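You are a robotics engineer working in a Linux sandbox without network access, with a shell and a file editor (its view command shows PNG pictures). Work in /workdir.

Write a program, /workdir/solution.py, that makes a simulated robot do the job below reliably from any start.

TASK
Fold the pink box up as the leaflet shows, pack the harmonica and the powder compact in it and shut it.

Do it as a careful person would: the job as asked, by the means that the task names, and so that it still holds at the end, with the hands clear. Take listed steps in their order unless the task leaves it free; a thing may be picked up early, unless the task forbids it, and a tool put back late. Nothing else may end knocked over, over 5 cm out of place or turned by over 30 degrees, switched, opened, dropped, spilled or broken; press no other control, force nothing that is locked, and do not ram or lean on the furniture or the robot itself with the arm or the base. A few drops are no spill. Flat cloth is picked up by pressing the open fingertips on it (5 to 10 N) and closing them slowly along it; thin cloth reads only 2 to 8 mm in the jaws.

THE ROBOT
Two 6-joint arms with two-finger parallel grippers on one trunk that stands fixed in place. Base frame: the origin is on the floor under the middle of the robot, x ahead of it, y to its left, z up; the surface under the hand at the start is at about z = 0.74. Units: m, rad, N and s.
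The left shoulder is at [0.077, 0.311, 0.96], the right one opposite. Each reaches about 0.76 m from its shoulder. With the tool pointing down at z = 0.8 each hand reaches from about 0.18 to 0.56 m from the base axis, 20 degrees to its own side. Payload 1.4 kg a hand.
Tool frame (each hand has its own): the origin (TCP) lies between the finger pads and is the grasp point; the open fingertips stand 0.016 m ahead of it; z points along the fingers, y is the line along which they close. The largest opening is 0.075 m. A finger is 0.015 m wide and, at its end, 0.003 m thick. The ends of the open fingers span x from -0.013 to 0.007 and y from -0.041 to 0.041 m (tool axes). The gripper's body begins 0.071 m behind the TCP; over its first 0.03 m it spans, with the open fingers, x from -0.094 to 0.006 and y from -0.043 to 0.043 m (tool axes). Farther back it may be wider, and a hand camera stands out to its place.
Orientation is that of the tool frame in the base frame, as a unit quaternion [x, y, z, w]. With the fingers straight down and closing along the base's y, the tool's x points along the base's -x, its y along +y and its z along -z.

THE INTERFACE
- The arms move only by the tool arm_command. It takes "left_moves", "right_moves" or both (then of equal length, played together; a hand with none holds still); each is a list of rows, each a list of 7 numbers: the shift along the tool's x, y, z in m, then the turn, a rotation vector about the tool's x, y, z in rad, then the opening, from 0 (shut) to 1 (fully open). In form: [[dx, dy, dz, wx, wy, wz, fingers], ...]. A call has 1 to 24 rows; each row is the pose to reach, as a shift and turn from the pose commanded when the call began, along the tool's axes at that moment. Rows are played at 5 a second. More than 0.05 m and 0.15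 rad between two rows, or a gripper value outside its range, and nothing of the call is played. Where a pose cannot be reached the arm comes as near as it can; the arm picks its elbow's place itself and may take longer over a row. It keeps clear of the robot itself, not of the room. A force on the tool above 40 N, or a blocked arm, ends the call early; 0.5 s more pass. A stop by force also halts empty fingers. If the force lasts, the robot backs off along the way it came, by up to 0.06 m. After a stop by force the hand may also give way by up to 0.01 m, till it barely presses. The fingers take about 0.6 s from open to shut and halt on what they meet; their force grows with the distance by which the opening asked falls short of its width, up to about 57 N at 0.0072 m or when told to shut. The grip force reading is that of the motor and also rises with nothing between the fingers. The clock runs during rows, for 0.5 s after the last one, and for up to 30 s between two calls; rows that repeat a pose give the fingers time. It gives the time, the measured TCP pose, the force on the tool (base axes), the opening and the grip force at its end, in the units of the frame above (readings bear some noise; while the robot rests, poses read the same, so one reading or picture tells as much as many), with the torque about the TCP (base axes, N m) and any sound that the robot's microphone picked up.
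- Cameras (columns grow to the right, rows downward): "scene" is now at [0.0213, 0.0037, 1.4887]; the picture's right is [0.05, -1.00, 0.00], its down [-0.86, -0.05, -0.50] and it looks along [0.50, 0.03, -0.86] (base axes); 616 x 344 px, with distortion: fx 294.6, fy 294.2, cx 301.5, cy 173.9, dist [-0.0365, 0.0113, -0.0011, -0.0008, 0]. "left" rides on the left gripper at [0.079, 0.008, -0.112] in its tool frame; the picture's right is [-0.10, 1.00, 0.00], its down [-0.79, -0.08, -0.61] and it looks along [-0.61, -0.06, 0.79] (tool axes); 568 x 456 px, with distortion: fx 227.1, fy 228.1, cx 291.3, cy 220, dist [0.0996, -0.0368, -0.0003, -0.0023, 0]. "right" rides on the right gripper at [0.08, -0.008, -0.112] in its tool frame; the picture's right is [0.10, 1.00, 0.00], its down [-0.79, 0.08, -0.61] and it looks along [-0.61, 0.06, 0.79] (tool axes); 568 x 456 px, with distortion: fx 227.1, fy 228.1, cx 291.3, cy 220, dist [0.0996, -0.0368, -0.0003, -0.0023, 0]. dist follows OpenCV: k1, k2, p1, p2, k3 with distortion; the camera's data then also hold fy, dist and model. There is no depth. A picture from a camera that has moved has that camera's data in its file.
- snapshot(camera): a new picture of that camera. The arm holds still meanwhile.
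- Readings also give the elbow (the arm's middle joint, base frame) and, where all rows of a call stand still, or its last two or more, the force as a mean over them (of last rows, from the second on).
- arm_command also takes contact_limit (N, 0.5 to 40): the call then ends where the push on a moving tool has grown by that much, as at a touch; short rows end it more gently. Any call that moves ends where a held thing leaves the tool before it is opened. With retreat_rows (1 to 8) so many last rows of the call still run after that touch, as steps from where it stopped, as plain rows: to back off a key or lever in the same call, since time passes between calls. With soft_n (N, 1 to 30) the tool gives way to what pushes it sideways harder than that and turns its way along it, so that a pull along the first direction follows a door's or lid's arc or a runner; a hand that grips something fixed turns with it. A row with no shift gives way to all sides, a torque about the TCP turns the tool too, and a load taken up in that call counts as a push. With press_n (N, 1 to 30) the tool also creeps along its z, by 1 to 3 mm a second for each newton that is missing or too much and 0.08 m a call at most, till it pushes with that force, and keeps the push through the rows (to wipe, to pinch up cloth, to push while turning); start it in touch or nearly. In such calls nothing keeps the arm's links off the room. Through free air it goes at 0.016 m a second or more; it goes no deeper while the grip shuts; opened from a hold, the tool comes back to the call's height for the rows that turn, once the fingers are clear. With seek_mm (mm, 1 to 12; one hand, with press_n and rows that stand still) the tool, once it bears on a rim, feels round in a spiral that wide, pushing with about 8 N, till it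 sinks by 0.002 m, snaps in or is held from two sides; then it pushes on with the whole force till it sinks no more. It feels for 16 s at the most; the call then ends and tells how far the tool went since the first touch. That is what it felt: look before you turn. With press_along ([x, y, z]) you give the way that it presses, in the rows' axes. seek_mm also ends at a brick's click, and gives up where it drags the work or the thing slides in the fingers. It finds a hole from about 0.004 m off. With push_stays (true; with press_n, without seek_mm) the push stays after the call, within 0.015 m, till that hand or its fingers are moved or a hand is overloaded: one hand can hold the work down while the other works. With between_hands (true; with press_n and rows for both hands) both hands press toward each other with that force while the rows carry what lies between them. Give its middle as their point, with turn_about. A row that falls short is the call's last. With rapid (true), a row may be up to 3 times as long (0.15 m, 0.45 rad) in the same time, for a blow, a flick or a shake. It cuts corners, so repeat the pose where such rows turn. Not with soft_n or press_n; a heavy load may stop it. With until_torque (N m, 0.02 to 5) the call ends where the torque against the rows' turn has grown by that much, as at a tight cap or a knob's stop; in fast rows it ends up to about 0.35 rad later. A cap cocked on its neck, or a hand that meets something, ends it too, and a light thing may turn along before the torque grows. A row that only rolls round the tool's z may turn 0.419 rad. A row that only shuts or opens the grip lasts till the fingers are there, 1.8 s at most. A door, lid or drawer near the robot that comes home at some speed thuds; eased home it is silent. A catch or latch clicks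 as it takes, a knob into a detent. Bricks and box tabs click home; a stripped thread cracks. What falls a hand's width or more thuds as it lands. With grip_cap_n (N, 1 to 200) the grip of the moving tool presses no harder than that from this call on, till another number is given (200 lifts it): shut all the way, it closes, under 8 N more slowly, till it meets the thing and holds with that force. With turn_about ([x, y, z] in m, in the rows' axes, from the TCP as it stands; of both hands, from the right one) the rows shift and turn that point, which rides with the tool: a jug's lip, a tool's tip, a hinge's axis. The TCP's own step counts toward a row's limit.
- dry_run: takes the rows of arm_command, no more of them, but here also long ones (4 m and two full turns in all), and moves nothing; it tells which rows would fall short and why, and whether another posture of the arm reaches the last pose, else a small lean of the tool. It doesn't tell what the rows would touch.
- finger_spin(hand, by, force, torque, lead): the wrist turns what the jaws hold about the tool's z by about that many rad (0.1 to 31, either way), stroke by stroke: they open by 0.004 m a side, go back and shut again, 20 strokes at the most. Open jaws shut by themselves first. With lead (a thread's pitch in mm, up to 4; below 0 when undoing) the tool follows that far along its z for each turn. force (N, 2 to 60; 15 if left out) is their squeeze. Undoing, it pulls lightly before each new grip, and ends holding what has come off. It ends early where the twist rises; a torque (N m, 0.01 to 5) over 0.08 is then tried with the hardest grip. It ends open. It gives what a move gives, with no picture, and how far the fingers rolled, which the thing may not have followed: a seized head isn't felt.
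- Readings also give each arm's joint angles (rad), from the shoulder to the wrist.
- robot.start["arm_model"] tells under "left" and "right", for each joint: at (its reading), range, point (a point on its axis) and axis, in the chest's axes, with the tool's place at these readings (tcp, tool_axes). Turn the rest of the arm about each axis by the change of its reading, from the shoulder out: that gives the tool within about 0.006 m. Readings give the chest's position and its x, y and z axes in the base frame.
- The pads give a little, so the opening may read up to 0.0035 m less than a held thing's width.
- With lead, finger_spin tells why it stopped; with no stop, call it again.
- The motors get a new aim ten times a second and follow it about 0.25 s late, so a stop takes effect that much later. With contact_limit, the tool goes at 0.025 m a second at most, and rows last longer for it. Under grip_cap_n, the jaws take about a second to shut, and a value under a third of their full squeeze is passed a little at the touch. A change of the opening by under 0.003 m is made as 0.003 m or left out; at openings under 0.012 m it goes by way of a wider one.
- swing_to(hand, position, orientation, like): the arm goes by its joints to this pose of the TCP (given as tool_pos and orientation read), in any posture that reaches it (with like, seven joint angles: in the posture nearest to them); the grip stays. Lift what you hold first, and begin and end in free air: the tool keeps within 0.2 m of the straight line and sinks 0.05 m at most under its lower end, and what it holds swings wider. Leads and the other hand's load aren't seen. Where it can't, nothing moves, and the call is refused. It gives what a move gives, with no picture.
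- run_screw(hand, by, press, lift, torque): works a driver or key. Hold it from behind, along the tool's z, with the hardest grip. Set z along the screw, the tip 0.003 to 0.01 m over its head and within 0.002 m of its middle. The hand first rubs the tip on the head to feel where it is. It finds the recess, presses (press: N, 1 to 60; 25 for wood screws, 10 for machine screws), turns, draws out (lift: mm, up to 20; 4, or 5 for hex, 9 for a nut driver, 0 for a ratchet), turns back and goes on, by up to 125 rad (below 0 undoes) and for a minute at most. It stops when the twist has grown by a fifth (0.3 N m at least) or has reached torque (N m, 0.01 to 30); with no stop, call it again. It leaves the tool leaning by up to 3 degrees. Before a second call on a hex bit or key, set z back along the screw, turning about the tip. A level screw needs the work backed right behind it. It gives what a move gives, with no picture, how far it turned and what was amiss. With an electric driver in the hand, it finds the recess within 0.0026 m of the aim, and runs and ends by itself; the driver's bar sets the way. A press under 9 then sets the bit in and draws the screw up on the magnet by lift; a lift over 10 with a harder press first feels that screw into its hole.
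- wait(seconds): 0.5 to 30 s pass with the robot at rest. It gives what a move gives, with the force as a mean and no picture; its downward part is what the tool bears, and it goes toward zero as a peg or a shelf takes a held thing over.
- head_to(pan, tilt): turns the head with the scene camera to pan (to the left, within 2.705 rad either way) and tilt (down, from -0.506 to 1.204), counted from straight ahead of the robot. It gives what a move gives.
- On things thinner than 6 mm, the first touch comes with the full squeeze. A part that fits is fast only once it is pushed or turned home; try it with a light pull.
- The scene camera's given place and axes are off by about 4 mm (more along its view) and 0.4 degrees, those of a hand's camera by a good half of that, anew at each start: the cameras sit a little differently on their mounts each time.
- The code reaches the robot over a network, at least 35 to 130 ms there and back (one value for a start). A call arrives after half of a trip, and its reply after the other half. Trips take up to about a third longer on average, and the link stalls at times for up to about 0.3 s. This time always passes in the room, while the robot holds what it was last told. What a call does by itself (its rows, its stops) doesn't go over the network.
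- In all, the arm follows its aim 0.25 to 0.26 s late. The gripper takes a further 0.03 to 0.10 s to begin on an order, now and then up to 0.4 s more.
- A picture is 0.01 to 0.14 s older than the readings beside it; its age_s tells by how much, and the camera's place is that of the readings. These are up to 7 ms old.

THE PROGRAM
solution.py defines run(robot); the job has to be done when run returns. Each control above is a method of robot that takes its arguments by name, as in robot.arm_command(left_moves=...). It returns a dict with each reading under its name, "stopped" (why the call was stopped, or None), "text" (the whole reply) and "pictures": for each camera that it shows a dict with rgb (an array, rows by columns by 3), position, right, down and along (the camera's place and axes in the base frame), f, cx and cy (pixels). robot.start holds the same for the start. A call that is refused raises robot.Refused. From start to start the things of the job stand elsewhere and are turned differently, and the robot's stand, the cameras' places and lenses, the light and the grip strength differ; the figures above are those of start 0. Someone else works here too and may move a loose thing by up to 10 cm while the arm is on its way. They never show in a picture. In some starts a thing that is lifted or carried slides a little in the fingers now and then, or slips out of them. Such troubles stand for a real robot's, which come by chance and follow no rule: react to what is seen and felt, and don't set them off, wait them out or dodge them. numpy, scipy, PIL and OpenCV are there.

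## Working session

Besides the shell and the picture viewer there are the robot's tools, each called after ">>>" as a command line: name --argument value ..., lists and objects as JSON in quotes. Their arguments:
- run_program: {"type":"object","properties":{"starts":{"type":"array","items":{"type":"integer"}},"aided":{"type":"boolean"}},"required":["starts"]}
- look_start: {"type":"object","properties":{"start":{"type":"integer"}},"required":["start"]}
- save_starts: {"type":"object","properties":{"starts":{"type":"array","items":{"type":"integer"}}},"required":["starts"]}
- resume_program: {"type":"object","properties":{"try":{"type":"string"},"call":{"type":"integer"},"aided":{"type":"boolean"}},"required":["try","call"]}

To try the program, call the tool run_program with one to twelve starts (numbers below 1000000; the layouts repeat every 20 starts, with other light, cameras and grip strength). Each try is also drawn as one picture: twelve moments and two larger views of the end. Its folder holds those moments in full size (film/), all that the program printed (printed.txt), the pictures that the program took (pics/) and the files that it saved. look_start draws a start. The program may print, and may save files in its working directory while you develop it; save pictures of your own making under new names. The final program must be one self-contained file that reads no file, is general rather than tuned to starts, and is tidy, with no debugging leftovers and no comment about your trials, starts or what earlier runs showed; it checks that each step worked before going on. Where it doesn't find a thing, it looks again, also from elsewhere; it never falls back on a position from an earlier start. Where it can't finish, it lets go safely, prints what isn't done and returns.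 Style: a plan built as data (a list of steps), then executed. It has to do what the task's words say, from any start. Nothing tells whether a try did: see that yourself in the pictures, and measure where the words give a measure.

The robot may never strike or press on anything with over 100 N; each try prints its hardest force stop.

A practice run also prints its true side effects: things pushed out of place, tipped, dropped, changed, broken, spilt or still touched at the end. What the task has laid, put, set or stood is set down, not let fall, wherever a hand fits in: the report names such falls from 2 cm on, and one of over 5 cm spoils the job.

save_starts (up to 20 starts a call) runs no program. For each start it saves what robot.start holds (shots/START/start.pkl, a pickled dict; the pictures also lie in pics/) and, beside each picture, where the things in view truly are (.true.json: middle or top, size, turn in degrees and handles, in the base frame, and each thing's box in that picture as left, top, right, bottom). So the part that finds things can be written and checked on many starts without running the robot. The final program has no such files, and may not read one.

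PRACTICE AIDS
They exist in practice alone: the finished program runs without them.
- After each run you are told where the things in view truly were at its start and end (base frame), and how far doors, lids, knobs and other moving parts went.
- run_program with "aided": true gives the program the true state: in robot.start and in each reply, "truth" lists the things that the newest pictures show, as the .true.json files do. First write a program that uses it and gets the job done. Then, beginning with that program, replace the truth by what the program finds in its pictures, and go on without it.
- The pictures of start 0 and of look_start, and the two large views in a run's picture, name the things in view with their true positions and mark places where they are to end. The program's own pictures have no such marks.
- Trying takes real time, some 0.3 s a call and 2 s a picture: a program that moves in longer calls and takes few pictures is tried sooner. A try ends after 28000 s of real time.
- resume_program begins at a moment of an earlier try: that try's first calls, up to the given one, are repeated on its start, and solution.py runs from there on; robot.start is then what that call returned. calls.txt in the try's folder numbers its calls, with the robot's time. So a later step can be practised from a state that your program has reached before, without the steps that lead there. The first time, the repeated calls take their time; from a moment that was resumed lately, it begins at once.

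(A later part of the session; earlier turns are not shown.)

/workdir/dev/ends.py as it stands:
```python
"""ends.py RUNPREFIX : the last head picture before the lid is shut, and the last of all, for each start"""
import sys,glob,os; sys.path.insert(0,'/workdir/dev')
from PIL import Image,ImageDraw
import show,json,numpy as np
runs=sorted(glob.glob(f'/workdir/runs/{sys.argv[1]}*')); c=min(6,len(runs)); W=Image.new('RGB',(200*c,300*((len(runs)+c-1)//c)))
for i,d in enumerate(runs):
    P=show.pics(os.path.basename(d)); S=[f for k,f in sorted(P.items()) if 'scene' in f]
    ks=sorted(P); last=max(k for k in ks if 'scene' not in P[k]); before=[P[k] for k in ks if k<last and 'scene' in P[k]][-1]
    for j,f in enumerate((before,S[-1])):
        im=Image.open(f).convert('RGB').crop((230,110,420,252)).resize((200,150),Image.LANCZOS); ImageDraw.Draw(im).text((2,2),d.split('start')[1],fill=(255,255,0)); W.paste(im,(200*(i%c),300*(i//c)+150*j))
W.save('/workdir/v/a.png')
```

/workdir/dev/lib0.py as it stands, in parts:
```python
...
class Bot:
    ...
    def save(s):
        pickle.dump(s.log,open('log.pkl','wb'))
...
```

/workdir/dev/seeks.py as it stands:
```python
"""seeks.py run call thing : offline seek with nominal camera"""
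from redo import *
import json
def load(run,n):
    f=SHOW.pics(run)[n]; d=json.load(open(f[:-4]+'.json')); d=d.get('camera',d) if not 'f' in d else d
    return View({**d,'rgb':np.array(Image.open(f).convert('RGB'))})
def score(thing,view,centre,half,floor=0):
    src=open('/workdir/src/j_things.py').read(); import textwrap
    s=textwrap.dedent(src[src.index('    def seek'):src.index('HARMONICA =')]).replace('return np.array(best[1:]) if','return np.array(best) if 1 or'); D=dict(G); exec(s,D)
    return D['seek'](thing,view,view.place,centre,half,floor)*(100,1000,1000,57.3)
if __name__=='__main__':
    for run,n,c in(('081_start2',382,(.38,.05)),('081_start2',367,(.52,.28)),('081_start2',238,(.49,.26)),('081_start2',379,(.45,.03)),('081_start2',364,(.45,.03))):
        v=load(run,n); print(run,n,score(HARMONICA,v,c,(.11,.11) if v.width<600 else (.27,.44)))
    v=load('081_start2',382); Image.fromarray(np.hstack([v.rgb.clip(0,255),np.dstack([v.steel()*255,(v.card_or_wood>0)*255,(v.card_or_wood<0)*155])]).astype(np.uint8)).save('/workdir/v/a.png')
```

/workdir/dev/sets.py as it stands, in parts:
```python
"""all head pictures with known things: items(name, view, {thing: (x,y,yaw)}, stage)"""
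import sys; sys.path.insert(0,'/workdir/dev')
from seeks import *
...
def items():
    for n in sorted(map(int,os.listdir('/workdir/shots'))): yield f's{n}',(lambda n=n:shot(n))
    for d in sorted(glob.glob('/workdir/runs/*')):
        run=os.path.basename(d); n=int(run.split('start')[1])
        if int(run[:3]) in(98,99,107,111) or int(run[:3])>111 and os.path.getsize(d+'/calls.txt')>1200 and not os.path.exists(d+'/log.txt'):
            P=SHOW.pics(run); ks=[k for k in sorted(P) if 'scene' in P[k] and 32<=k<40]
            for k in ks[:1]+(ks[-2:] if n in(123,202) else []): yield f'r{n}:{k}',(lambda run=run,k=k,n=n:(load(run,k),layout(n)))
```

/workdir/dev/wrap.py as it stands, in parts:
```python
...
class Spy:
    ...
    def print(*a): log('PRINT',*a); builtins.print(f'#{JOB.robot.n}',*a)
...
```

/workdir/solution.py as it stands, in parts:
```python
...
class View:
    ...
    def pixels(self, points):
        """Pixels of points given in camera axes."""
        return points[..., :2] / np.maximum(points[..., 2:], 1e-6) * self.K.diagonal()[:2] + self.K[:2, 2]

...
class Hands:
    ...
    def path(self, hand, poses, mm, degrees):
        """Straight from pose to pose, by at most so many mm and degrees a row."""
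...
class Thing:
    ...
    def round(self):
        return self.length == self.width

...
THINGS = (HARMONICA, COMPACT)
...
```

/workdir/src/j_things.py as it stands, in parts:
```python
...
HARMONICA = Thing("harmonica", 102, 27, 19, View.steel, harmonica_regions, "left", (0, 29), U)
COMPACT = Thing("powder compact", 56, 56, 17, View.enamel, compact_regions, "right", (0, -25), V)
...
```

```bash
cd /workdir; cat src/g_job.py src/k_plan.py
```

```text
# ---------------------------------------------------------------- looking

U, V = np.eye(3)[:2]
# Poses from which a left hand looks at the flat blank: its shift from the blank's middle (m),
# its lean away from the arm's foot and to its left, and its roll (degrees).
SURVEY = [((0.0, 0.09, 0.14), 0, 0, 0), ((0.07, 0.02, 0.07), 35, 0, 55), ((-0.03, 0.03, 0.07), 0, -30, 50),
          ((0.0, 0.0, 0.05), 0, 0, -10), ((0.03, 0.10, 0.07), 10, 25, -40), ((0.0, 0.06, 0.06), -5, -15, -70)]


def leaning(direction, degrees):
    """Points down, leant by so many degrees toward a level direction."""
    return np.sin(np.radians(degrees)) * unit(direction) - np.cos(np.radians(degrees)) * UP


class Job:
    """The robot, what it believes, and its ways to look."""

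    def __init__(self, robot):
        self.robot = robot
        self.belief = Belief(robot.start)
        self.hands = Hands(robot, self.belief)
        self.hold = self.work_place = self.sight = self.taken = self.unsettled = None

    def snap(self, camera):
        """Takes a picture. The last sight is kept as (camera, view, the arm's joint readings)."""
        view = View(self.hands.call("snapshot", camera=camera)["pictures"][camera])
        self.sight = (camera, view, None if camera == "scene" else self.hands.joints(camera))
        return view

    def viewpoint(self):
        return self.belief.camera(*self.sight, self.belief.mean)

    def look(self, camera, widest=10):
        """Updates the belief from a new picture. False if the picture does not fit it."""
        self.snap(camera)
        return self.belief.see(*self.sight, widest)

    def check(self, camera):
        """Looks at a box that may have slid a little; from the head, if a hand's camera makes nothing of it."""
        self.belief.loosen(PART["box"], (0.008, 0.008, 0.05))
        if not (self.look(camera, 16) or self.look("scene", 10)):
            raise Trouble("the box is not where it was")

    def expect(self, name, angle, sigma=3):
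        self.belief.reset(FOLD[name], angle, sigma)

    def measure(self, name):
        """Takes from the last picture how far a crease is folded that may stand at any angle."""
        self.expect(name, self.belief.likeliest_fold(*self.sight, name), 8)

    def shows(self, name, rival):
        """Whether the last picture bears out the believed fold of a crease, as against a rival angle."""
        return self.belief.evidence(*self.sight, name, rival) > -0.2

    def angle(self, name):
        return self.belief.mean[FOLD[name]]

    def on_table(self, at, axes, **more):
        """A hand's pose from a place (m) and axes in the base frame."""
        B, centre = self.belief.box()
        return Pose(B.T @ (at - centre) * 1000, B.T @ axes, **more)


def way_to(job, goal):
    """The shift (box axes, mm) and the turn (rad) that take the box to (x, y, yaw)."""
    B, centre = job.belief.box()
    return B.T @ (np.r_[goal[:2], TABLE] - centre) * 1000, (goal[2] - job.belief.mean[2] + np.pi) % (2 * np.pi) - np.pi


def is_at(job, goal, mm=7, radians=0.06):
    shift, twist = way_to(job, goal)
    return np.linalg.norm(shift) < mm and abs(twist) < radians


def head_views(job):
    """Pictures of the table from the head, turned anew for each, with the arms out of the way."""
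    for hand in HANDS:
        job.hands.park(hand)
    for pan, tilt in ((0, 1.1), (0.35, 1.0), (-0.35, 1.0)):
        if not np.allclose(job.hands.reading["head pan, tilt"], (pan, tilt), atol=0.02):
            job.hands.reading = job.hands.call("head_to", pan=pan, tilt=tilt)
        yield job.snap("scene")


def find_box(job):
    if not any(job.belief.search_box(view) and job.belief.see(*job.sight, 6, 0.3) for view in head_views(job)):
        raise Trouble("the box is not to be seen")


def calibrate(job, hand):
    """Learns an arm's flaws and its camera's mount by looking at the flat blank from several sides."""
    side, views, good = SIDE[hand], [], 0
    before = job.belief.mean.copy(), job.belief.cov.copy()
    for shift, out, across, roll in SURVEY:
        at = np.r_[np.clip(job.belief.box()[1][:2], (0.33, -0.03), (0.37, 0.03)), TABLE] + np.multiply(shift, (1, side, 1))
        ahead = unit((at - job.belief.arms[hand].points[0]) * (1, 1, 0))
        left = np.cross(UP, ahead)
        z = np.tan(np.radians(out)) * ahead + side * np.tan(np.radians(across)) * left - UP
        axes = frame(z, left) @ turn(UP, side * np.radians(roll))
        job.hands.travel(hand, job.on_table(at, axes))
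        good += job.look(hand, 32 if good < 2 else 16)
        views.append(job.sight[1])
    job.belief.see_fingertips(hand, views)
    job.hands.park(hand)
    learnt = job.belief.mean.copy(), job.belief.cov.copy()
    job.belief.loosen(PART["box"], FIRST_SIGMA[PART["box"]])
    still = job.look("scene", 10) and is_at(job, learnt[0][PART["box"]], 4, 0.02)
    job.belief.mean, job.belief.cov = learnt if still and good >= 4 else before
    if not still or good < 4:
        raise Trouble(f"the {hand} camera does not see the blank lie still")


# ---------------------------------------------------------------- the plan

@dataclass(frozen=True, eq=False)
class Step:
    """A function with its arguments, and the step by which the other hand holds the box meanwhile."""
    goal: str
    work: object
    arguments: tuple = ()
    hold: object = None


PIN_INNER = Step("pin the inner wall", pin, ("right", ON_INNER_WALL, 17))
PIN_FRONT = Step("pin the front wall", pin, ("right", ON_FRONT_WALL, 22))
PIN_LID = Step("pin the lid", pin, ("left", ON_LID, 22))
HOLD_SIDE = Step("hold the far side", hold_side, ("left",))
HOLD_FRONT = Step("hold the front wall", hold_front, ("right",))

PLAN = [
    Step("find the box", find_box),
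    Step("calibrate the left arm", calibrate, ("left",)),
    Step("calibrate the right arm", calibrate, ("right",)),
    Step("make room for the blank", make_room, ((0.370, 0.002, 23), (0, 0.5, -100))),
    Step("slide the blank into reach", drag, (10,)),
    Step("fold the near side up", fold_lying, ("left", Crease("side-", 40, U), PRESS_SIDE), PIN_INNER),
    Step("fold the far side up", fold_lying, ("left", Crease("side+", 45, U), PRESS_SIDE), PIN_INNER),
    Step("keep the blank in reach", drag, (14,)),
    Step("lift the inner wall's edge", lift_edge, ("right", Crease("inner", -20, V))),
    Step("fold the far front ear in", fold_ear, ("right", "front ear+", 1, -0.25), PIN_LID),
    Step("fold the near front ear in", fold_ear, ("right", "front ear-", 1, -0.2), PIN_LID),
    Step("fold the near back ear in", flatten_ear, ("left", "back ear-"), PIN_FRONT),
    Step("fold the far back ear in", flatten_ear, ("left", "back ear+"), PIN_FRONT),
    Step("fold the front wall up", raise_front, ("right",), HOLD_SIDE),
    Step("roll the inner wall in", roll_in, ("right",), HOLD_SIDE),
    Step("press the tabs home", seat_tabs, ("right",), HOLD_SIDE),
    Step("make room for the lid", make_room, ((0.372, -0.09, -5), (0, 0.77, 0))),
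    Step("fold the near wing", fold_lying, ("left", Crease("wing-", 226, U), PRESS_WING), HOLD_FRONT),
    Step("fold the far wing", fold_lying, ("left", Crease("wing+", 226, U), PRESS_WING), HOLD_FRONT),
    Step("fold the flap", fold_lying, ("left", Crease("flap", -40, V), PRESS_FLAP), HOLD_FRONT),
    Step("raise the back wall and the lid", raise_lid, ("left",), HOLD_FRONT),
    Step("pack the harmonica", pack, (HARMONICA,)),
    Step("pack the powder compact", pack, (COMPACT,)),
    Step("shut the lid", shut_lid, ("left",), HOLD_FRONT),
]
ATTEMPTS = 4


def free_hands(job):
    """Lays down what is held and takes both hands off the box, the working one first."""
    put_back(job)
    holder = job.hold.arguments[0] if job.hold else "left"
    job.hold = None
    for hand in (OTHER[holder], holder):
        let_go(job, hand)


def carry_out(job, step):
    """Takes the hold that a step asks for, unless the other hand has it already, and does the step."""
    if step.hold is not job.hold or step.hold is None:
        free_hands(job)
        if step.hold:
            step.hold.work(job, *step.hold.arguments)
            job.hold = step.hold
    step.work(job, *step.arguments)


def take_stock(job, step):
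    """After trouble: frees the hands, sees anew how the box lies and brings a blank that has strayed back."""
    free_hands(job)
    for hand in HANDS:
        job.hands.aim_afresh(hand)
    find_box(job)
    for argument in step.arguments:
        if isinstance(argument, Crease):
            job.measure(argument.name)
    if job.work_place is not None and job.angle("front") < 10:
        drag(job, 14)


def achieve(job, step):
    for attempt in range(ATTEMPTS):
        try:
            if attempt:
                take_stock(job, step)
            carry_out(job, step)
            return True
        except (Trouble, job.robot.Refused) as trouble:
            print(f"Trouble while trying to {step.goal}: {trouble}")
    return False


def withdraw(job):
    for _ in range(ATTEMPTS):
        try:
            return free_hands(job)
        except (Trouble, job.robot.Refused) as trouble:
            print(f"Trouble while letting go: {trouble}")


def run(robot):
    job, steps = Job(robot), list(PLAN)
    while steps and achieve(job, steps[0]):
        steps.pop(0)
    withdraw(job)
    print("Not done: " + "; ".join(step.goal for step in steps) if steps else "The box is folded, packed and shut.")
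```

```bash
cd /workdir; cat src/*.py > solution.py; cat dev/redo.py | head -30; cat > dev/detect3.py <<'EOF'
import sys; sys.path.insert(0,'/workdir/dev')
from sets import *
import dataclasses
def both(thing,v,p,centre,half):
    t=score(thing,v,p,(.03,.03))
    px=v.pixels((np.array([*p,.755])-v.place[1])@v.place[0]); r=v.K[0,0]*(thing.length/2000+.012)/np.linalg.norm(np.array([*p,.755])-v.place[1])
    yy,xx=np.mgrid[:v.height,:v.width]; keep=np.hypot(xx-px[0],yy-px[1])>r*1.2
    f=score(dataclasses.replace(thing,mark=lambda v:thing.mark(v)*keep),v,centre,half); return t[0],f[0],np.round(f[1:3]),np.round(t[1:3]-np.array(p)*1000)
R=[];part=int(sys.argv[1])
for name,get in list(items())[part::2]:
    v,T=get()
    for thing in THINGS:
        if thing.name in T: R.append((thing.name,name,*both(thing,v,T[thing.name][:2],(.45,.03),(.27,.44))))
pickle.dump(R,open(f'/tmp/Q{part}.pkl','wb'))
EOF
cat > /tmp/rep3.py <<'EOF'
import pickle,numpy as np
R=sum((pickle.load(open(f'/tmp/Q{i}.pkl','rb')) for i in(0,1)),[])
for key in sorted({r[0] for r in R}):
    S=[r for r in R if r[0]==key]
    print(key,len(S),'\n true',*[f'{r[2]:.0f} {r[1]} {r[5]},' for r in sorted(S,key=lambda r:r[2])[:12]],'med',round(np.median([r[2] for r in S])),'\n false',*[f'{r[3]:.0f} {r[1]} {r[4]},' for r in sorted(S,key=lambda r:-r[3])[:6]])
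    print([(r[1],round(r[2])) for r in S if '202' in r[1]])
EOF
export OMP_NUM_THREADS=1; time (python dev/detect3.py 0 & python dev/detect3.py 1; wait); python /tmp/rep3.py
```

```text
"""offline replay of looks: from redo import *; for L in looks(run): ..."""
import sys,glob,pickle,types,os; sys.path.insert(0,'/workdir/dev')
from PIL import Image
import show as SHOW
M=types.ModuleType('sol'); sys.modules['sol']=M; G=M.__dict__
exec(''.join(open(f).read() for f in sorted(glob.glob('/workdir/src/*.py'))),G); globals().update({k:v for k,v in G.items() if k[0]!='_'})
np.set_printoptions(precision=1,suppress=True,linewidth=200,legacy='1.25')
TRUE={'side+':'right side','side-':'left side','front ear+':'right front ear','front ear-':'left front ear','back ear+':'right back ear','back ear-':'left back ear','front':'front wall','rim':'wall top','inner':'inner wall','back':'back wall','lid':'lid','flap':'lid flap','wing+':'right lid wing','wing-':'left lid wing'}
def true_state(truth):
    a={}; box=None
    for t in truth:
        if t['name']=='pink box': box=t
        for n,tn in TRUE.items():
            if t['name']=='pink box '+tn: a[n]=t['now']
    return box,a
def looks(run):
    d=sorted(glob.glob(f'/workdir/runs/{run}*'))[-1]; P=SHOW.pics(run); start=pickle.load(open(sorted(glob.glob(d+'/state_*.pkl'))[0],'rb'))['start']
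    out={}
    for L in pickle.load(open(d+'/looks.pkl','rb')):
        L['file']=P[L['n']]; L['start']=start; out[L['n']]=L
    return out
def setup(L):
    b=Belief(L['start']); b.mean,b.cov=L['prior'][0].copy(),L['prior'][1].copy()
    return b,View({**L['pic'],'rgb':np.array(Image.open(L['file']).convert('RGB'))})
def overlay(b,view,L,out):
    im=np.clip(view.rgb,0,255).astype(np.uint8).copy(); poses,angles=b.model(L['camera'],view,L['q'])(b.mean)
    cover=view.draw_box(poses,angles)[0]; im=cv2.resize(im,None,fx=2,fy=2); e=cv2.Canny(cv2.resize((cover*255).astype(np.uint8),None,fx=2,fy=2),80,160)>0; im[e]=(0,255,255)
    for p in view.match_edges(poses,angles,3)[1]: cv2.circle(im,tuple(np.round(p*2+.5).astype(int)),2,(0,0,255),-1)
    Image.fromarray(im).save(out)
harmonica 166 
 true 29 s1050 [ -7. -16.], 32 s1088 [-28.  -1.], 34 s1090 [ 21. -15.], 41 s1015 [ -6. -15.], 46 s1065 [-6. 20.], 48 s1025 [ 0. 18.], 57 s7 [  3. -21.], 62 s1007 [-3.  3.], 62 s1004 [11. -6.], 66 s1087 [21.  3.], 67 s1024 [-18.  -1.], 71 r136:32 [ 2. -4.], med 93 
 false 66 s1040 [ 485. -129.], 63 s1090 [462. 193.], 62 s1041 [525.  -0.], 60 s10 [ 378. -237.], 59 s1031 [543. 210.], 58 r104:32 [543.  33.],
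[('r202:36', 92), ('r202:32', 93), ('r202:38', 94)]
powder compact 166 
 true 13 s1080 [21.  6.], 14 s1072 [22. -9.], 15 s1030 [25. 30.], 19 s0 [12. 30.], 21 s10 [-5. 30.], 27 s12 [ 7. 27.], 33 s1032 [-18. -10.], 36 s1085 [2. 9.], 38 s1040 [30.  2.], 40 s1048 [-10.   6.], 44 s1011 [-28.  27.], 44 s1025 [2. 8.], med 89 
 false 60 s10 [ 380. -230.], 48 s1063 [720. 306.], 45 r205:32 [ 720. -383.], 43 s1058 [672. 409.], 42 s1027 [468. 372.], 42 s1040 [ 402. -258.],
[('r202:36', 92), ('r202:32', 93), ('r202:38', 88)]
real	0m41.382s
user	1m19.551s
sys	0m1.685s
```

```bash
cd /workdir; python dev/ends.py 111; cp v/a.png v/ends111.png
```

```text
(no output)
```

View /workdir/v/ends111.png

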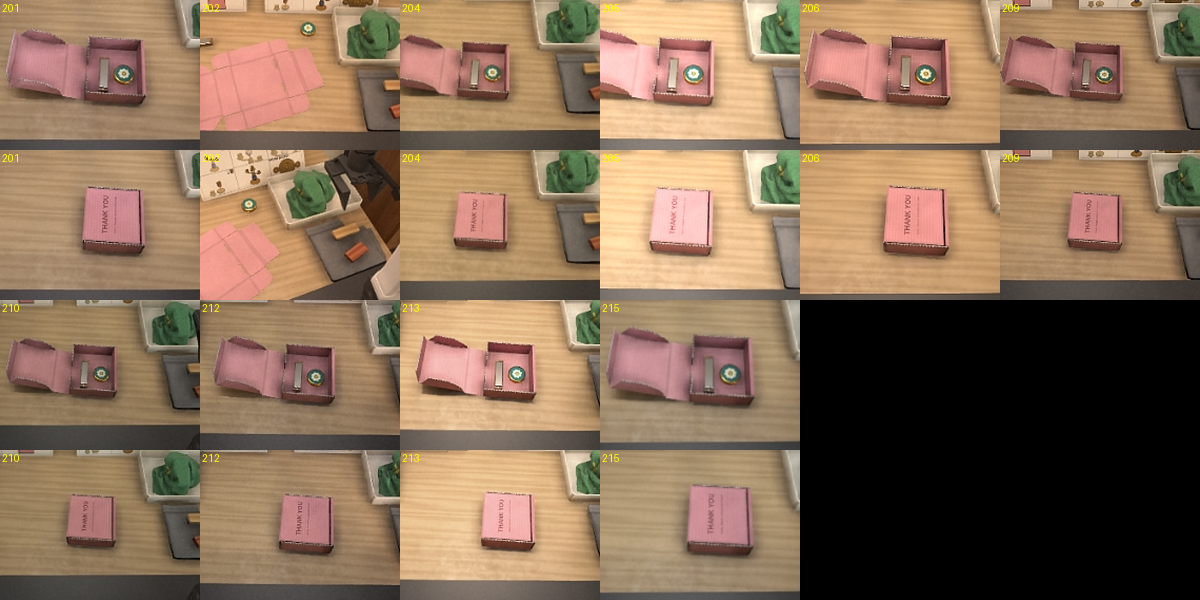

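```bash
cd /workdir; cat > /tmp/lo.py <<'EOF'
import sys; sys.path.insert(0,'/workdir/dev')
from sets import *
from PIL import ImageDraw
I=dict(items())
def tile(name,thing,p=None):
    v,T=I[name]()
    p=T[thing.name][:2] if p is None else np.array(p)/1000
    px=v.pixels((np.array([*p,.755])-v.place[1])@v.place[0]).astype(int)
    x0,y0=np.clip(px[0]-50,0,v.width-100),np.clip(px[1]-37,0,v.height-75)
    a=v.rgb.clip(0,255)[y0:y0+75,x0:x0+100]; b=np.dstack([thing.mark(v)*255,(v.card_or_wood>0)*255,(v.card_or_wood<0)*155])[y0:y0+75,x0:x0+100]
    im=Image.fromarray(np.vstack([a,b]).astype(np.uint8)).resize((200,300),Image.LANCZOS); ImageDraw.Draw(im).text((2,2),name,fill=(255,255,0)); return np.array(im)
r1=[tile(n,HARMONICA) for n in 's1050 s1088 s1090 s1015 s1065 s1025 s7'.split()]
r2=[tile(n,HARMONICA,p) for n,p in (('s1040',(485,-129)),('s1090',(462,193)),('s1041',(525,0)),('s10',(378,-237)),('s1031',(543,210)),('r104:32',(543,33)))]+[tile('s10',COMPACT,(380,-230))]
r3=[tile(n,COMPACT) for n in 's1080 s1072 s1030 s1032 s1085 s1048 s1025'.split()]
Image.fromarray(np.vstack([np.hstack(r) for r in (r1,r2,r3)])).save('/workdir/v/a.png')
EOF
python /tmp/lo.py
```

```text
(no output)
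```

View /workdir/v/a.png

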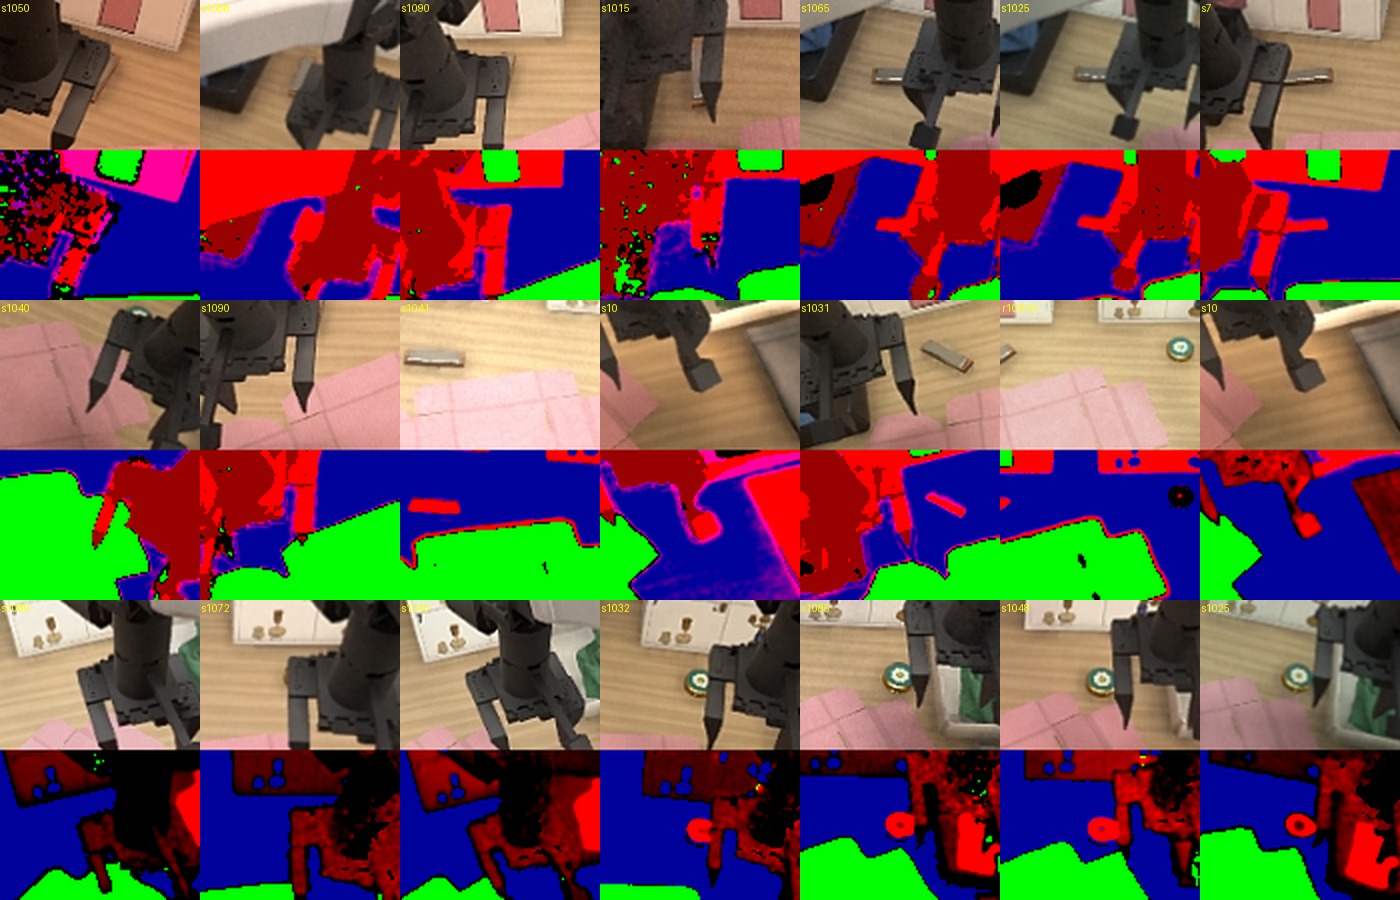

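```bash
cd /workdir; cat src/*.py > solution.py; cp solution.py dev/clean_112.py; python -c "import ast;ast.parse(open('solution.py').read())"; python -m pyflakes solution.py 2>&1 | head
```

```text
python3.13: No module named pyflakes
```

>>> run_program --starts '[300,302,303,305,307,308,311,314,316,317,318,319]'

```text
start 300: the program ran to its end; ended at 709 s after 412 calls; force stops 0; side effects: none; picture: runs/117_start300/film.png
truly, at the start (base frame, m): pink box middle [0.389, -0.023, 0.741], turned 36.0 degrees; harmonica middle [0.61, 0.224, 0.749], turned -73.0 degrees; pink box inside top [0.388, -0.022, 0.743], turned 36.0 degrees; powder compact middle [0.628, -0.155, 0.748], turned -79.0 degrees; pink box left front ear middle [0.36, -0.171, 0.741], turned to -0.0 degrees (shut 90.0, open 0.0); cedar ring middle [0.385, 0.505, 0.79], turned -81.0 degrees; pink box left side middle [0.299, -0.089, 0.741], turned to 0.0 degrees (shut 90.0, open 0.0); pink box front wall middle [0.452, -0.109, 0.741], turned to -0.0 degrees (shut 90.0, open 0.0); folded orange t-shirt middle [0.386, 0.51, 0.771], turned -89.0 degrees; pink box wall top middle [0.471, -0.135, 0.741], turned to -0.0 degrees (shut 90.0, open 0.0); pink box inner wall middle [0.49, -0.162, 0.741], turned to -0.0 degrees (shut 90.0, open 0.0); folded red t-shirt middle [0.385, 0.502, 0.75], turned -91.0 degrees; cedar block middle [0.345, -0.435, 0.779], turned -73.0 degrees; folded grey shorts middle [0.386, -0.432, 0.763], turned -89.0 degrees; pink box left back ear middle [0.239, -0.006, 0.741], turned to 0.0 degrees (shut 90.0, open 0.0); brush middle [0.42, -0.435, 0.784], turned -88.0 degrees
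truly, at the end (base frame, m): pink box middle [0.372, -0.066, 0.741], turned -5.0 degrees; harmonica middle [0.369, -0.037, 0.752], turned -6.0 degrees; cedar block middle [0.345, -0.435, 0.779], turned -73.0 degrees; brush middle [0.42, -0.435, 0.784], turned -88.0 degrees; folded grey shorts middle [0.386, -0.432, 0.763], turned -89.0 degrees; cedar ring middle [0.385, 0.505, 0.79], turned -81.0 degrees; folded black shorts middle [0.373, -0.442, 0.747], turned -91.0 degrees; folded orange t-shirt middle [0.386, 0.51, 0.771], turned -89.0 degrees; folded red t-shirt middle [0.385, 0.502, 0.75], turned -91.0 degrees; pink box wall top middle [0.366, -0.139, 0.801], turned to 90.4 degrees (shut 90.0, open 0.0); pink box left front ear middle [0.314, -0.135, 0.771], turned to 89.6 degrees (shut 90.0, open 0.0); pink box front wall middle [0.366, -0.143, 0.771], turned to 89.5 degrees (shut 90.0, open 0.0); pink box inner wall middle [0.366, -0.135, 0.771], turned to 88.9 degrees (shut 90.0, open 0.0); pink box lid flap middle [0.366, -0.131, 0.776], turned to 87.8 degrees (shut 90.0, open 0.0); pink box lid middle [0.373, -0.059, 0.801], turned to 92.0 degrees (shut 90.0, open 0.0); pink box left lid wing middle [0.296, -0.056, 0.778], turned to 91.1 degrees (shut 90.0, open 0.0)
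truly, parts that move: pink box left front ear turns from 90 (shut) to 0 (open) degrees: -0 at the start, -34.5 to 162.1 on the way, 89.6 at the end; pink box left side turns from 90 (shut) to 0 (open) degrees: 0 at the start, 0 to 151 on the way, 89.6 at the end; pink box front wall turns from 90 (shut) to 0 (open) degrees: -0 at the start, -0.6 to 90.5 on the way, 89.5 at the end; pink box wall top turns from 90 (shut) to 0 (open) degrees: -0 at the start, -0.3 to 97.2 on the way, 90.4 at the end; pink box inner wall turns from 90 (shut) to 0 (open) degrees: -0 at the start, -0 to 110.2 on the way, 88.9 at the end; pink box left back ear turns from 90 (shut) to 0 (open) degrees: 0 at the start, -34.8 to 172.1 on the way, 90.2 at the end; pink box lid flap turns from 90 (shut) to 0 (open) degrees: 0 at the start, 0 to 142.3 on the way, 87.8 at the end; pink box right lid wing turns from 90 (shut) to 0 (open) degrees: 0 at the start, 0 to 172 on the way, 98.2 at the end
The box is folded, packed and shut.

start 302: the program ran to its end; ended at 785 s after 439 calls; force stops 0; side effects: none; picture: runs/117_start302/film.png
truly, at the start (base frame, m): pink box middle [0.351, 0.049, 0.741], turned 17.0 degrees; harmonica middle [0.492, 0.267, 0.749], turned 100.0 degrees; pink box inside top [0.35, 0.051, 0.743], turned 17.0 degrees; powder compact middle [0.555, -0.123, 0.748], turned -64.0 degrees; brush middle [0.32, -0.385, 0.784], turned -88.0 degrees; cedar block middle [0.245, -0.385, 0.779], turned -73.0 degrees; folded grey shorts middle [0.286, -0.382, 0.763], turned -89.0 degrees; folded black shorts middle [0.273, -0.392, 0.747], turned -91.0 degrees; pink box right back ear middle [0.426, 0.181, 0.741], turned to 0.0 degrees (shut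 90.0, open 0.0); pink box back wall middle [0.319, 0.151, 0.741], turned to -0.0 degrees (shut 90.0, open 0.0); pink box right lid wing middle [0.382, 0.28, 0.741], turned to 0.0 degrees (shut 90.0, open 0.0); pink box lid middle [0.289, 0.247, 0.741], turned to 0.0 degrees (shut 90.0, open 0.0); pink box right side middle [0.457, 0.083, 0.741], turned to -0.0 degrees (shut 90.0, open 0.0); pink box left back ear middle [0.214, 0.114, 0.741], turned to 0.0 degrees (shut 90.0, open 0.0); pink box left lid wing middle [0.193, 0.22, 0.741], turned to 0.0 degrees (shut 90.0, open 0.0); pink box lid flap middle [0.26, 0.339, 0.741], turned to 0.0 degrees (shut 90.0, open 0.0)
truly, at the end (base frame, m): pink box middle [0.374, -0.023, 0.741], turned -4.0 degrees; harmonica middle [0.371, 0.006, 0.752], turned -4.0 degrees; powder compact middle [0.371, -0.052, 0.751], turned 2.0 degrees; brush middle [0.32, -0.385, 0.784], turned -88.0 degrees; cedar block middle [0.245, -0.385, 0.779], turned -73.0 degrees; folded grey shorts middle [0.286, -0.382, 0.763], turned -89.0 degrees; folded black shorts middle [0.273, -0.392, 0.747], turned -91.0 degrees; cedar ring middle [0.285, 0.555, 0.79], turned -81.0 degrees; folded orange t-shirt middle [0.286, 0.56, 0.771], turned -89.0 degrees; green t-shirt middle [0.52, -0.35, 0.776], its own corners (two of the hem, then the upper outer ends) [[0.44, -0.354, 0.745], [0.513, -0.346, 0.745], [0.569, -0.448, 0.745], [0.465, -0.273, 0.745]], the middle of its top edge [0.603, -0.373, 0.749], 21% lying open; folded red t-shirt middle [0.285, 0.552, 0.75], turned -91.0 degrees; white tray middle [0.516, -0.359, 0.765], turned -90.0 degrees; pink box wall top middle [0.369, -0.096, 0.801], turned to 89.5 degrees (shut 90.0, open 0.0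); pink box left front ear middle [0.317, -0.092, 0.771], turned to 89.6 degrees (shut 90.0, open 0.0); pink box front wall middle [0.369, -0.099, 0.771], turned to 89.5 degrees (shut 90.0, open 0.0); pink box inner wall middle [0.37, -0.092, 0.771], turned to 89.8 degrees (shut 90.0, open 0.0)
truly, parts that move: pink box right back ear turns from 90 (shut) to 0 (open) degrees: 0 at the start, -29.9 to 172 on the way, 89.5 at the end; pink box back wall turns from 90 (shut) to 0 (open) degrees: -0 at the start, -1 to 90.5 on the way, 87.9 at the end; pink box right lid wing turns from 90 (shut) to 0 (open) degrees: 0 at the start, 0 to 172 on the way, 98 at the end; pink box lid turns from 90 (shut) to 0 (open) degrees: 0 at the start, -5.6 to 92.9 on the way, 92.2 at the end; pink box right side turns from 90 (shut) to 0 (open) degrees: -0 at the start, -0 to 149.8 on the way, 89.7 at the end; pink box left back ear turns from 90 (shut) to 0 (open) degrees: 0 at the start, -34.6 to 172.1 on the way, 90.1 at the end; pink box left lid wing turns from 90 (shut) to 0 (open) degrees: 0 at the start, 0 to 172 on the way, 91.7 at the end; pink box lid flap turns from 90 (shut) to 0 (open) degrees: 0 at the start, 0 to 137.6 on the way, 87.6 at the end
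Trouble while trying to pack the powder compact: the powder compact is not in the jaws
The box is folded, packed and shut.

start 303: the program ran to its end; ended at 743 s after 428 calls; force stops 0; side effects: none; picture: runs/117_start303/film.png
truly, at the start (base frame, m): pink box middle [0.347, -0.032, 0.741], turned -8.0 degrees; harmonica middle [0.588, 0.159, 0.749], turned -125.0 degrees; pink box inside top [0.347, -0.031, 0.743], turned -8.0 degrees; powder compact middle [0.582, -0.267, 0.748], turned -119.0 degrees; cedar ring middle [0.335, 0.405, 0.79], turned -81.0 degrees; cedar block middle [0.295, -0.535, 0.779], turned -73.0 degrees; folded orange t-shirt middle [0.336, 0.41, 0.771], turned -89.0 degrees; brush middle [0.37, -0.535, 0.784], turned -88.0 degrees; folded grey shorts middle [0.336, -0.532, 0.763], turned -89.0 degrees; folded red t-shirt middle [0.335, 0.402, 0.75], turned -91.0 degrees; folded black shorts middle [0.323, -0.542, 0.747], turned -91.0 degrees; pink box lid flap middle [0.389, 0.268, 0.741], turned to 0.0 degrees (shut 90.0, open 0.0); pink box left lid wing middle [0.278, 0.19, 0.741], turned to 0.0 degrees (shut 90.0, open 0.0); pink box inner wall middle [0.323, -0.202, 0.741], turned to -0.0 degrees (shut 90.0, open 0.0); blue shorts middle [0.571, 0.38, 0.775], its own corners (two of the hem, then the upper outer ends) [[0.522, 0.396, 0.745], [0.564, 0.28, 0.745], [0.605, 0.329, 0.745], [0.602, 0.373, 0.745]], the middle of its top edge [0.665, 0.409, 0.749], 26% lying open; tub middle [0.567, 0.38, 0.777], turned -90.0 degrees
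truly, at the end (base frame, m): pink box middle [0.376, -0.14, 0.741], turned -4.0 degrees; harmonica middle [0.379, -0.119, 0.752], turned 177.0 degrees; cedar ring middle [0.335, 0.405, 0.79], turned -81.0 degrees; folded orange t-shirt middle [0.336, 0.41, 0.771], turned -89.0 degrees; folded red t-shirt middle [0.335, 0.402, 0.75], turned -91.0 degrees; pink box wall top middle [0.371, -0.214, 0.801], turned to 82.1 degrees (shut 90.0, open 0.0); pink box left front ear middle [0.319, -0.21, 0.771], turned to 89.6 degrees (shut 90.0, open 0.0); pink box front wall middle [0.37, -0.217, 0.771], turned to 89.6 degrees (shut 90.0, open 0.0); cedar block middle [0.295, -0.535, 0.779], turned -73.0 degrees; pink box inner wall middle [0.371, -0.21, 0.772], turned to 97.2 degrees (shut 90.0, open 0.0); pink box lid flap middle [0.371, -0.205, 0.775], turned to 87.4 degrees (shut 90.0, open 0.0); brush middle [0.37, -0.535, 0.784], turned -88.0 degrees; folded grey shorts middle [0.336, -0.532, 0.763], turned -89.0 degrees; folded black shorts middle [0.323, -0.542, 0.747], turned -91.0 degrees; pink box lid middle [0.377, -0.133, 0.8], turned to 92.5 degrees (shut 90.0, open 0.0); pink box left lid wing middle [0.3, -0.131, 0.778], turned to 91.2 degrees (shut 90.0, open 0.0)
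truly, parts that move: pink box lid flap turns from 90 (shut) to 0 (open) degrees: 0 at the start, 0 to 142.3 on the way, 87.4 at the end; pink box left lid wing turns from 90 (shut) to 0 (open) degrees: 0 at the start, 0 to 172 on the way, 91.2 at the end; pink box inner wall turns from 90 (shut) to 0 (open) degrees: -0 at the start, -0 to 100.4 on the way, 97.2 at the end; pink box wall top turns from 90 (shut) to 0 (open) degrees: -0 at the start, -0.5 to 97.8 on the way, 82.1 at the end; pink box front wall turns from 90 (shut) to 0 (open) degrees: -0 at the start, -2 to 90.6 on the way, 89.6 at the end; pink box left front ear turns from 90 (shut) to 0 (open) degrees: -0 at the start, -35.2 to 162.2 on the way, 89.6 at the end; pink box lid turns from 90 (shut) to 0 (open) degrees: 0 at the start, -6.4 to 92.6 on the way, 92.5 at the end; pink box back wall turns from 90 (shut) to 0 (open) degrees: -0 at the start, -1.4 to 90.5 on the way, 87.9 at the end
Trouble while trying to pack the powder compact: the powder compact is not to be seen
Trouble while trying to pack the powder compact: the powder compact is not to be seen
The box is folded, packed and shut.

start 305: the program ran to its end; ended at 760 s after 444 calls; force stops 0; side effects: none; picture: runs/117_start305/film.png
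truly, at the start (base frame, m): pink box middle [0.324, -0.017, 0.741], turned 27.0 degrees; harmonica middle [0.487, 0.274, 0.749], turned -79.0 degrees; pink box inside top [0.323, -0.015, 0.743], turned 27.0 degrees; powder compact middle [0.518, -0.156, 0.748], turned -71.0 degrees; cedar ring middle [0.285, 0.555, 0.79], turned -81.0 degrees; folded orange t-shirt middle [0.286, 0.56, 0.771], turned -89.0 degrees; folded red t-shirt middle [0.285, 0.552, 0.75], turned -91.0 degrees; brush middle [0.32, -0.385, 0.784], turned -88.0 degrees; cedar block middle [0.245, -0.385, 0.779], turned -73.0 degrees; folded grey shorts middle [0.286, -0.382, 0.763], turned -89.0 degrees; folded black shorts middle [0.273, -0.392, 0.747], turned -91.0 degrees; blue shorts middle [0.521, 0.53, 0.775], its own corners (two of the hem, then the upper outer ends) [[0.472, 0.546, 0.745], [0.514, 0.43, 0.745], [0.555, 0.478, 0.745], [0.552, 0.523, 0.745]], the middle of its top edge [0.615, 0.559, 0.749], 26% lying open; tub middle [0.517, 0.53, 0.777], turned -90.0 degrees; green t-shirt middle [0.52, -0.351, 0.776], its own corners (two of the hem, then the upper outer ends) [[0.441, -0.355, 0.745], [0.513, -0.347, 0.745], [0.569, -0.449, 0.745], [0.465, -0.274, 0.745]], the middle of its top edge [0.604, -0.374, 0.749], 21% lying open; white tray middle [0.517, -0.36, 0.765], turned -90.0 degrees; pink box lid flap middle [0.186, 0.254, 0.741], turned to 0.0 degrees (shut 90.0, open 0.0)
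truly, at the end (base frame, m): pink box middle [0.372, -0.023, 0.741], turned -5.0 degrees; harmonica middle [0.37, 0.006, 0.752], turned -5.0 degrees; powder compact middle [0.37, -0.048, 0.751], turned -45.0 degrees; brush middle [0.32, -0.385, 0.784], turned -88.0 degrees; cedar block middle [0.245, -0.385, 0.779], turned -73.0 degrees; folded grey shorts middle [0.286, -0.382, 0.763], turned -89.0 degrees; folded black shorts middle [0.273, -0.392, 0.747], turned -91.0 degrees; cedar ring middle [0.285, 0.555, 0.79], turned -81.0 degrees; folded orange t-shirt middle [0.286, 0.56, 0.771], turned -89.0 degrees; folded red t-shirt middle [0.285, 0.552, 0.75], turned -91.0 degrees; green t-shirt middle [0.52, -0.351, 0.776], its own corners (two of the hem, then the upper outer ends) [[0.441, -0.355, 0.745], [0.513, -0.347, 0.745], [0.569, -0.449, 0.745], [0.465, -0.274, 0.745]], the middle of its top edge [0.604, -0.374, 0.749], 21% lying open; white tray middle [0.517, -0.36, 0.765], turned -90.0 degrees; pink box wall top middle [0.366, -0.097, 0.801], turned to 90.2 degrees (shut 90.0, open 0.0); pink box left front ear middle [0.314, -0.092, 0.771], turned to 89.6 degrees (shut 90.0, open 0.0); pink box front wall middle [0.366, -0.1, 0.771], turned to 89.5 degrees (shut 90.0, open 0.0); pink box inner wall middle [0.366, -0.093, 0.771], turned to 89.1 degrees (shut 90.0, open 0.0)
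truly, parts that move: pink box lid flap turns from 90 (shut) to 0 (open) degrees: 0 at the start, 0 to 138.6 on the way, 87 at the end; pink box left front ear turns from 90 (shut) to 0 (open) degrees: -0 at the start, -34.3 to 162.2 on the way, 89.6 at the end; pink box right lid wing turns from 90 (shut) to 0 (open) degrees: 0 at the start, 0 to 172 on the way, 97.5 at the end; pink box lid turns from 90 (shut) to 0 (open) degrees: -0 at the start, -5 to 94 on the way, 92.9 at the end; pink box back wall turns from 90 (shut) to 0 (open) degrees: -0 at the start, -1.3 to 90.4 on the way, 87.9 at the end; pink box right back ear turns from 90 (shut) to 0 (open) degrees: 0 at the start, -33.2 to 172.1 on the way, 89.6 at the end; pink box right side turns from 90 (shut) to 0 (open) degrees: -0 at the start, -0 to 150.7 on the way, 89.9 at the end; pink box left back ear turns from 90 (shut) to 0 (open) degrees: 0 at the start, -34.6 to 172.1 on the way, 90.2 at the end
The box is folded, packed and shut.

start 307: the program ran to its end; ended at 749 s after 426 calls; force stops 0; side effects: none; picture: runs/117_start307/film.png
truly, at the start (base frame, m): pink box middle [0.341, 0.164, 0.741], turned 8.0 degrees; harmonica middle [0.581, 0.31, 0.749], turned -76.0 degrees; pink box inside top [0.34, 0.166, 0.743], turned 8.0 degrees; powder compact middle [0.593, -0.073, 0.748], turned -75.0 degrees; cedar block middle [0.295, -0.335, 0.779], turned -73.0 degrees; brush middle [0.37, -0.335, 0.784], turned -88.0 degrees; folded grey shorts middle [0.336, -0.332, 0.763], turned -89.0 degrees; folded black shorts middle [0.323, -0.342, 0.747], turned -91.0 degrees; pink box right lid wing middle [0.411, 0.386, 0.741], turned to 0.0 degrees (shut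 90.0, open 0.0); pink box lid middle [0.313, 0.369, 0.741], turned to 0.0 degrees (shut 90.0, open 0.0); pink box back wall middle [0.326, 0.269, 0.741], turned to -0.0 degrees (shut 90.0, open 0.0); pink box right back ear middle [0.437, 0.28, 0.741], turned to 0.0 degrees (shut 90.0, open 0.0); pink box lid flap middle [0.3, 0.465, 0.741], turned to 0.0 degrees (shut 90.0, open 0.0); pink box left lid wing middle [0.214, 0.359, 0.741], turned to 0.0 degrees (shut 90.0, open 0.0); pink box left back ear middle [0.217, 0.251, 0.741], turned to 0.0 degrees (shut 90.0, open 0.0); pink box right side middle [0.451, 0.179, 0.741], turned to -0.0 degrees (shut 90.0, open 0.0)
truly, at the end (base frame, m): pink box middle [0.371, 0.019, 0.741], turned -3.0 degrees; harmonica middle [0.373, 0.047, 0.752], turned -2.0 degrees; pink box inside top [0.371, 0.021, 0.743], turned -3.0 degrees; powder compact middle [0.368, -0.003, 0.751], turned -12.0 degrees; cedar block middle [0.295, -0.335, 0.779], turned -73.0 degrees; brush middle [0.37, -0.335, 0.784], turned -88.0 degrees; folded grey shorts middle [0.336, -0.332, 0.763], turned -89.0 degrees; folded black shorts middle [0.323, -0.342, 0.747], turned -91.0 degrees; cedar ring middle [0.335, 0.605, 0.79], turned -81.0 degrees; folded orange t-shirt middle [0.336, 0.61, 0.771], turned -89.0 degrees; folded red t-shirt middle [0.335, 0.602, 0.75], turned -91.0 degrees; pink box left back ear middle [0.323, 0.095, 0.771], turned to 89.9 degrees (shut 90.0, open 0.0); green t-shirt middle [0.569, -0.287, 0.776], its own corners (two of the hem, then the upper outer ends) [[0.49, -0.284, 0.745], [0.562, -0.283, 0.745], [0.609, -0.389, 0.745], [0.521, -0.205, 0.745]], the middle of its top edge [0.651, -0.317, 0.749], 20% lying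 open; pink box back wall middle [0.375, 0.097, 0.771], turned to 87.9 degrees (shut 90.0, open 0.0); pink box wall top middle [0.366, -0.054, 0.801], turned to 89.1 degrees (shut 90.0, open 0.0); white tray middle [0.567, -0.295, 0.765], turned -95.0 degrees
truly, parts that move: pink box right lid wing turns from 90 (shut) to 0 (open) degrees: 0 at the start, 0 to 172 on the way, 97.4 at the end; pink box lid turns from 90 (shut) to 0 (open) degrees: 0 at the start, -5.7 to 93 on the way, 92.1 at the end; pink box back wall turns from 90 (shut) to 0 (open) degrees: -0 at the start, -2.7 to 90.5 on the way, 87.9 at the end; pink box right back ear turns from 90 (shut) to 0 (open) degrees: 0 at the start, -31.7 to 172.1 on the way, 89.5 at the end; pink box lid flap turns from 90 (shut) to 0 (open) degrees: 0 at the start, 0 to 138.9 on the way, 87.7 at the end; pink box left lid wing turns from 90 (shut) to 0 (open) degrees: 0 at the start, 0 to 172 on the way, 91.9 at the end; pink box left back ear turns from 90 (shut) to 0 (open) degrees: 0 at the start, -33.8 to 172 on the way, 89.9 at the end; pink box right side turns from 90 (shut) to 0 (open) degrees: -0 at the start, -0 to 150.3 on the way, 89.6 at the end
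Trouble while trying to pack the powder compact: the powder compact is not in the jaws
The box is folded, packed and shut.

start 308: the program ran to its end; ended at 777 s after 445 calls; force stops 0; side effects: none; picture: runs/117_start308/film.png
truly, at the start (base frame, m): pink box middle [0.368, -0.034, 0.741], turned 27.0 degrees; harmonica middle [0.581, 0.255, 0.749], turned -178.0 degrees; pink box inside top [0.367, -0.032, 0.743], turned 27.0 degrees; powder compact middle [0.563, -0.15, 0.748], turned -111.0 degrees; brush middle [0.37, -0.435, 0.784], turned -88.0 degrees; cedar block middle [0.295, -0.435, 0.779], turned -73.0 degrees; folded grey shorts middle [0.336, -0.432, 0.763], turned -89.0 degrees; folded black shorts middle [0.323, -0.442, 0.747], turned -91.0 degrees; cedar ring middle [0.335, 0.505, 0.79], turned -81.0 degrees; folded orange t-shirt middle [0.336, 0.51, 0.771], turned -89.0 degrees; folded red t-shirt middle [0.335, 0.502, 0.75], turned -91.0 degrees; green t-shirt middle [0.57, -0.401, 0.776], its own corners (two of the hem, then the upper outer ends) [[0.491, -0.405, 0.745], [0.563, -0.397, 0.745], [0.619, -0.499, 0.745], [0.515, -0.324, 0.745]], the middle of its top edge [0.654, -0.424, 0.749], 21% lying open; white tray middle [0.567, -0.41, 0.765], turned -90.0 degrees; pink box lid flap middle [0.231, 0.237, 0.741], turned to 0.0 degrees (shut 90.0, open 0.0); pink box right lid wing middle [0.361, 0.199, 0.741], turned to 0.0 degrees (shut 90.0, open 0.0); blue shorts middle [0.571, 0.48, 0.775], its own corners (two of the hem, then the upper outer ends) [[0.522, 0.496, 0.745], [0.564, 0.38, 0.745], [0.605, 0.428, 0.745], [0.602, 0.473, 0.745]], the middle of its top edge [0.665, 0.509, 0.749],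 26% lying open
truly, at the end (base frame, m): pink box middle [0.379, -0.062, 0.741], turned -4.0 degrees; harmonica middle [0.379, -0.032, 0.752], turned 177.0 degrees; powder compact middle [0.374, -0.089, 0.751], turned -3.0 degrees; cedar block middle [0.295, -0.435, 0.779], turned -73.0 degrees; brush middle [0.37, -0.435, 0.784], turned -88.0 degrees; folded grey shorts middle [0.336, -0.432, 0.763], turned -89.0 degrees; cedar ring middle [0.335, 0.505, 0.79], turned -81.0 degrees; folded black shorts middle [0.323, -0.442, 0.747], turned -91.0 degrees; folded orange t-shirt middle [0.336, 0.51, 0.771], turned -89.0 degrees; folded red t-shirt middle [0.335, 0.502, 0.75], turned -91.0 degrees; pink box wall top middle [0.374, -0.135, 0.8], turned to 91.6 degrees (shut 90.0, open 0.0); pink box left front ear middle [0.322, -0.132, 0.771], turned to 89.6 degrees (shut 90.0, open 0.0); pink box front wall middle [0.373, -0.138, 0.771], turned to 89.5 degrees (shut 90.0, open 0.0); pink box inner wall middle [0.374, -0.131, 0.771], turned to 87.7 degrees (shut 90.0, open 0.0); pink box lid flap middle [0.374, -0.127, 0.775], turned to 87.5 degrees (shut 90.0, open 0.0); green t-shirt middle [0.57, -0.401, 0.776], its own corners (two of the hem, then the upper outer ends) [[0.491, -0.405, 0.745], [0.563, -0.397, 0.745], [0.619, -0.499, 0.745], [0.515, -0.324, 0.745]], the middle of its top edge [0.654, -0.424, 0.749], 21% lying open
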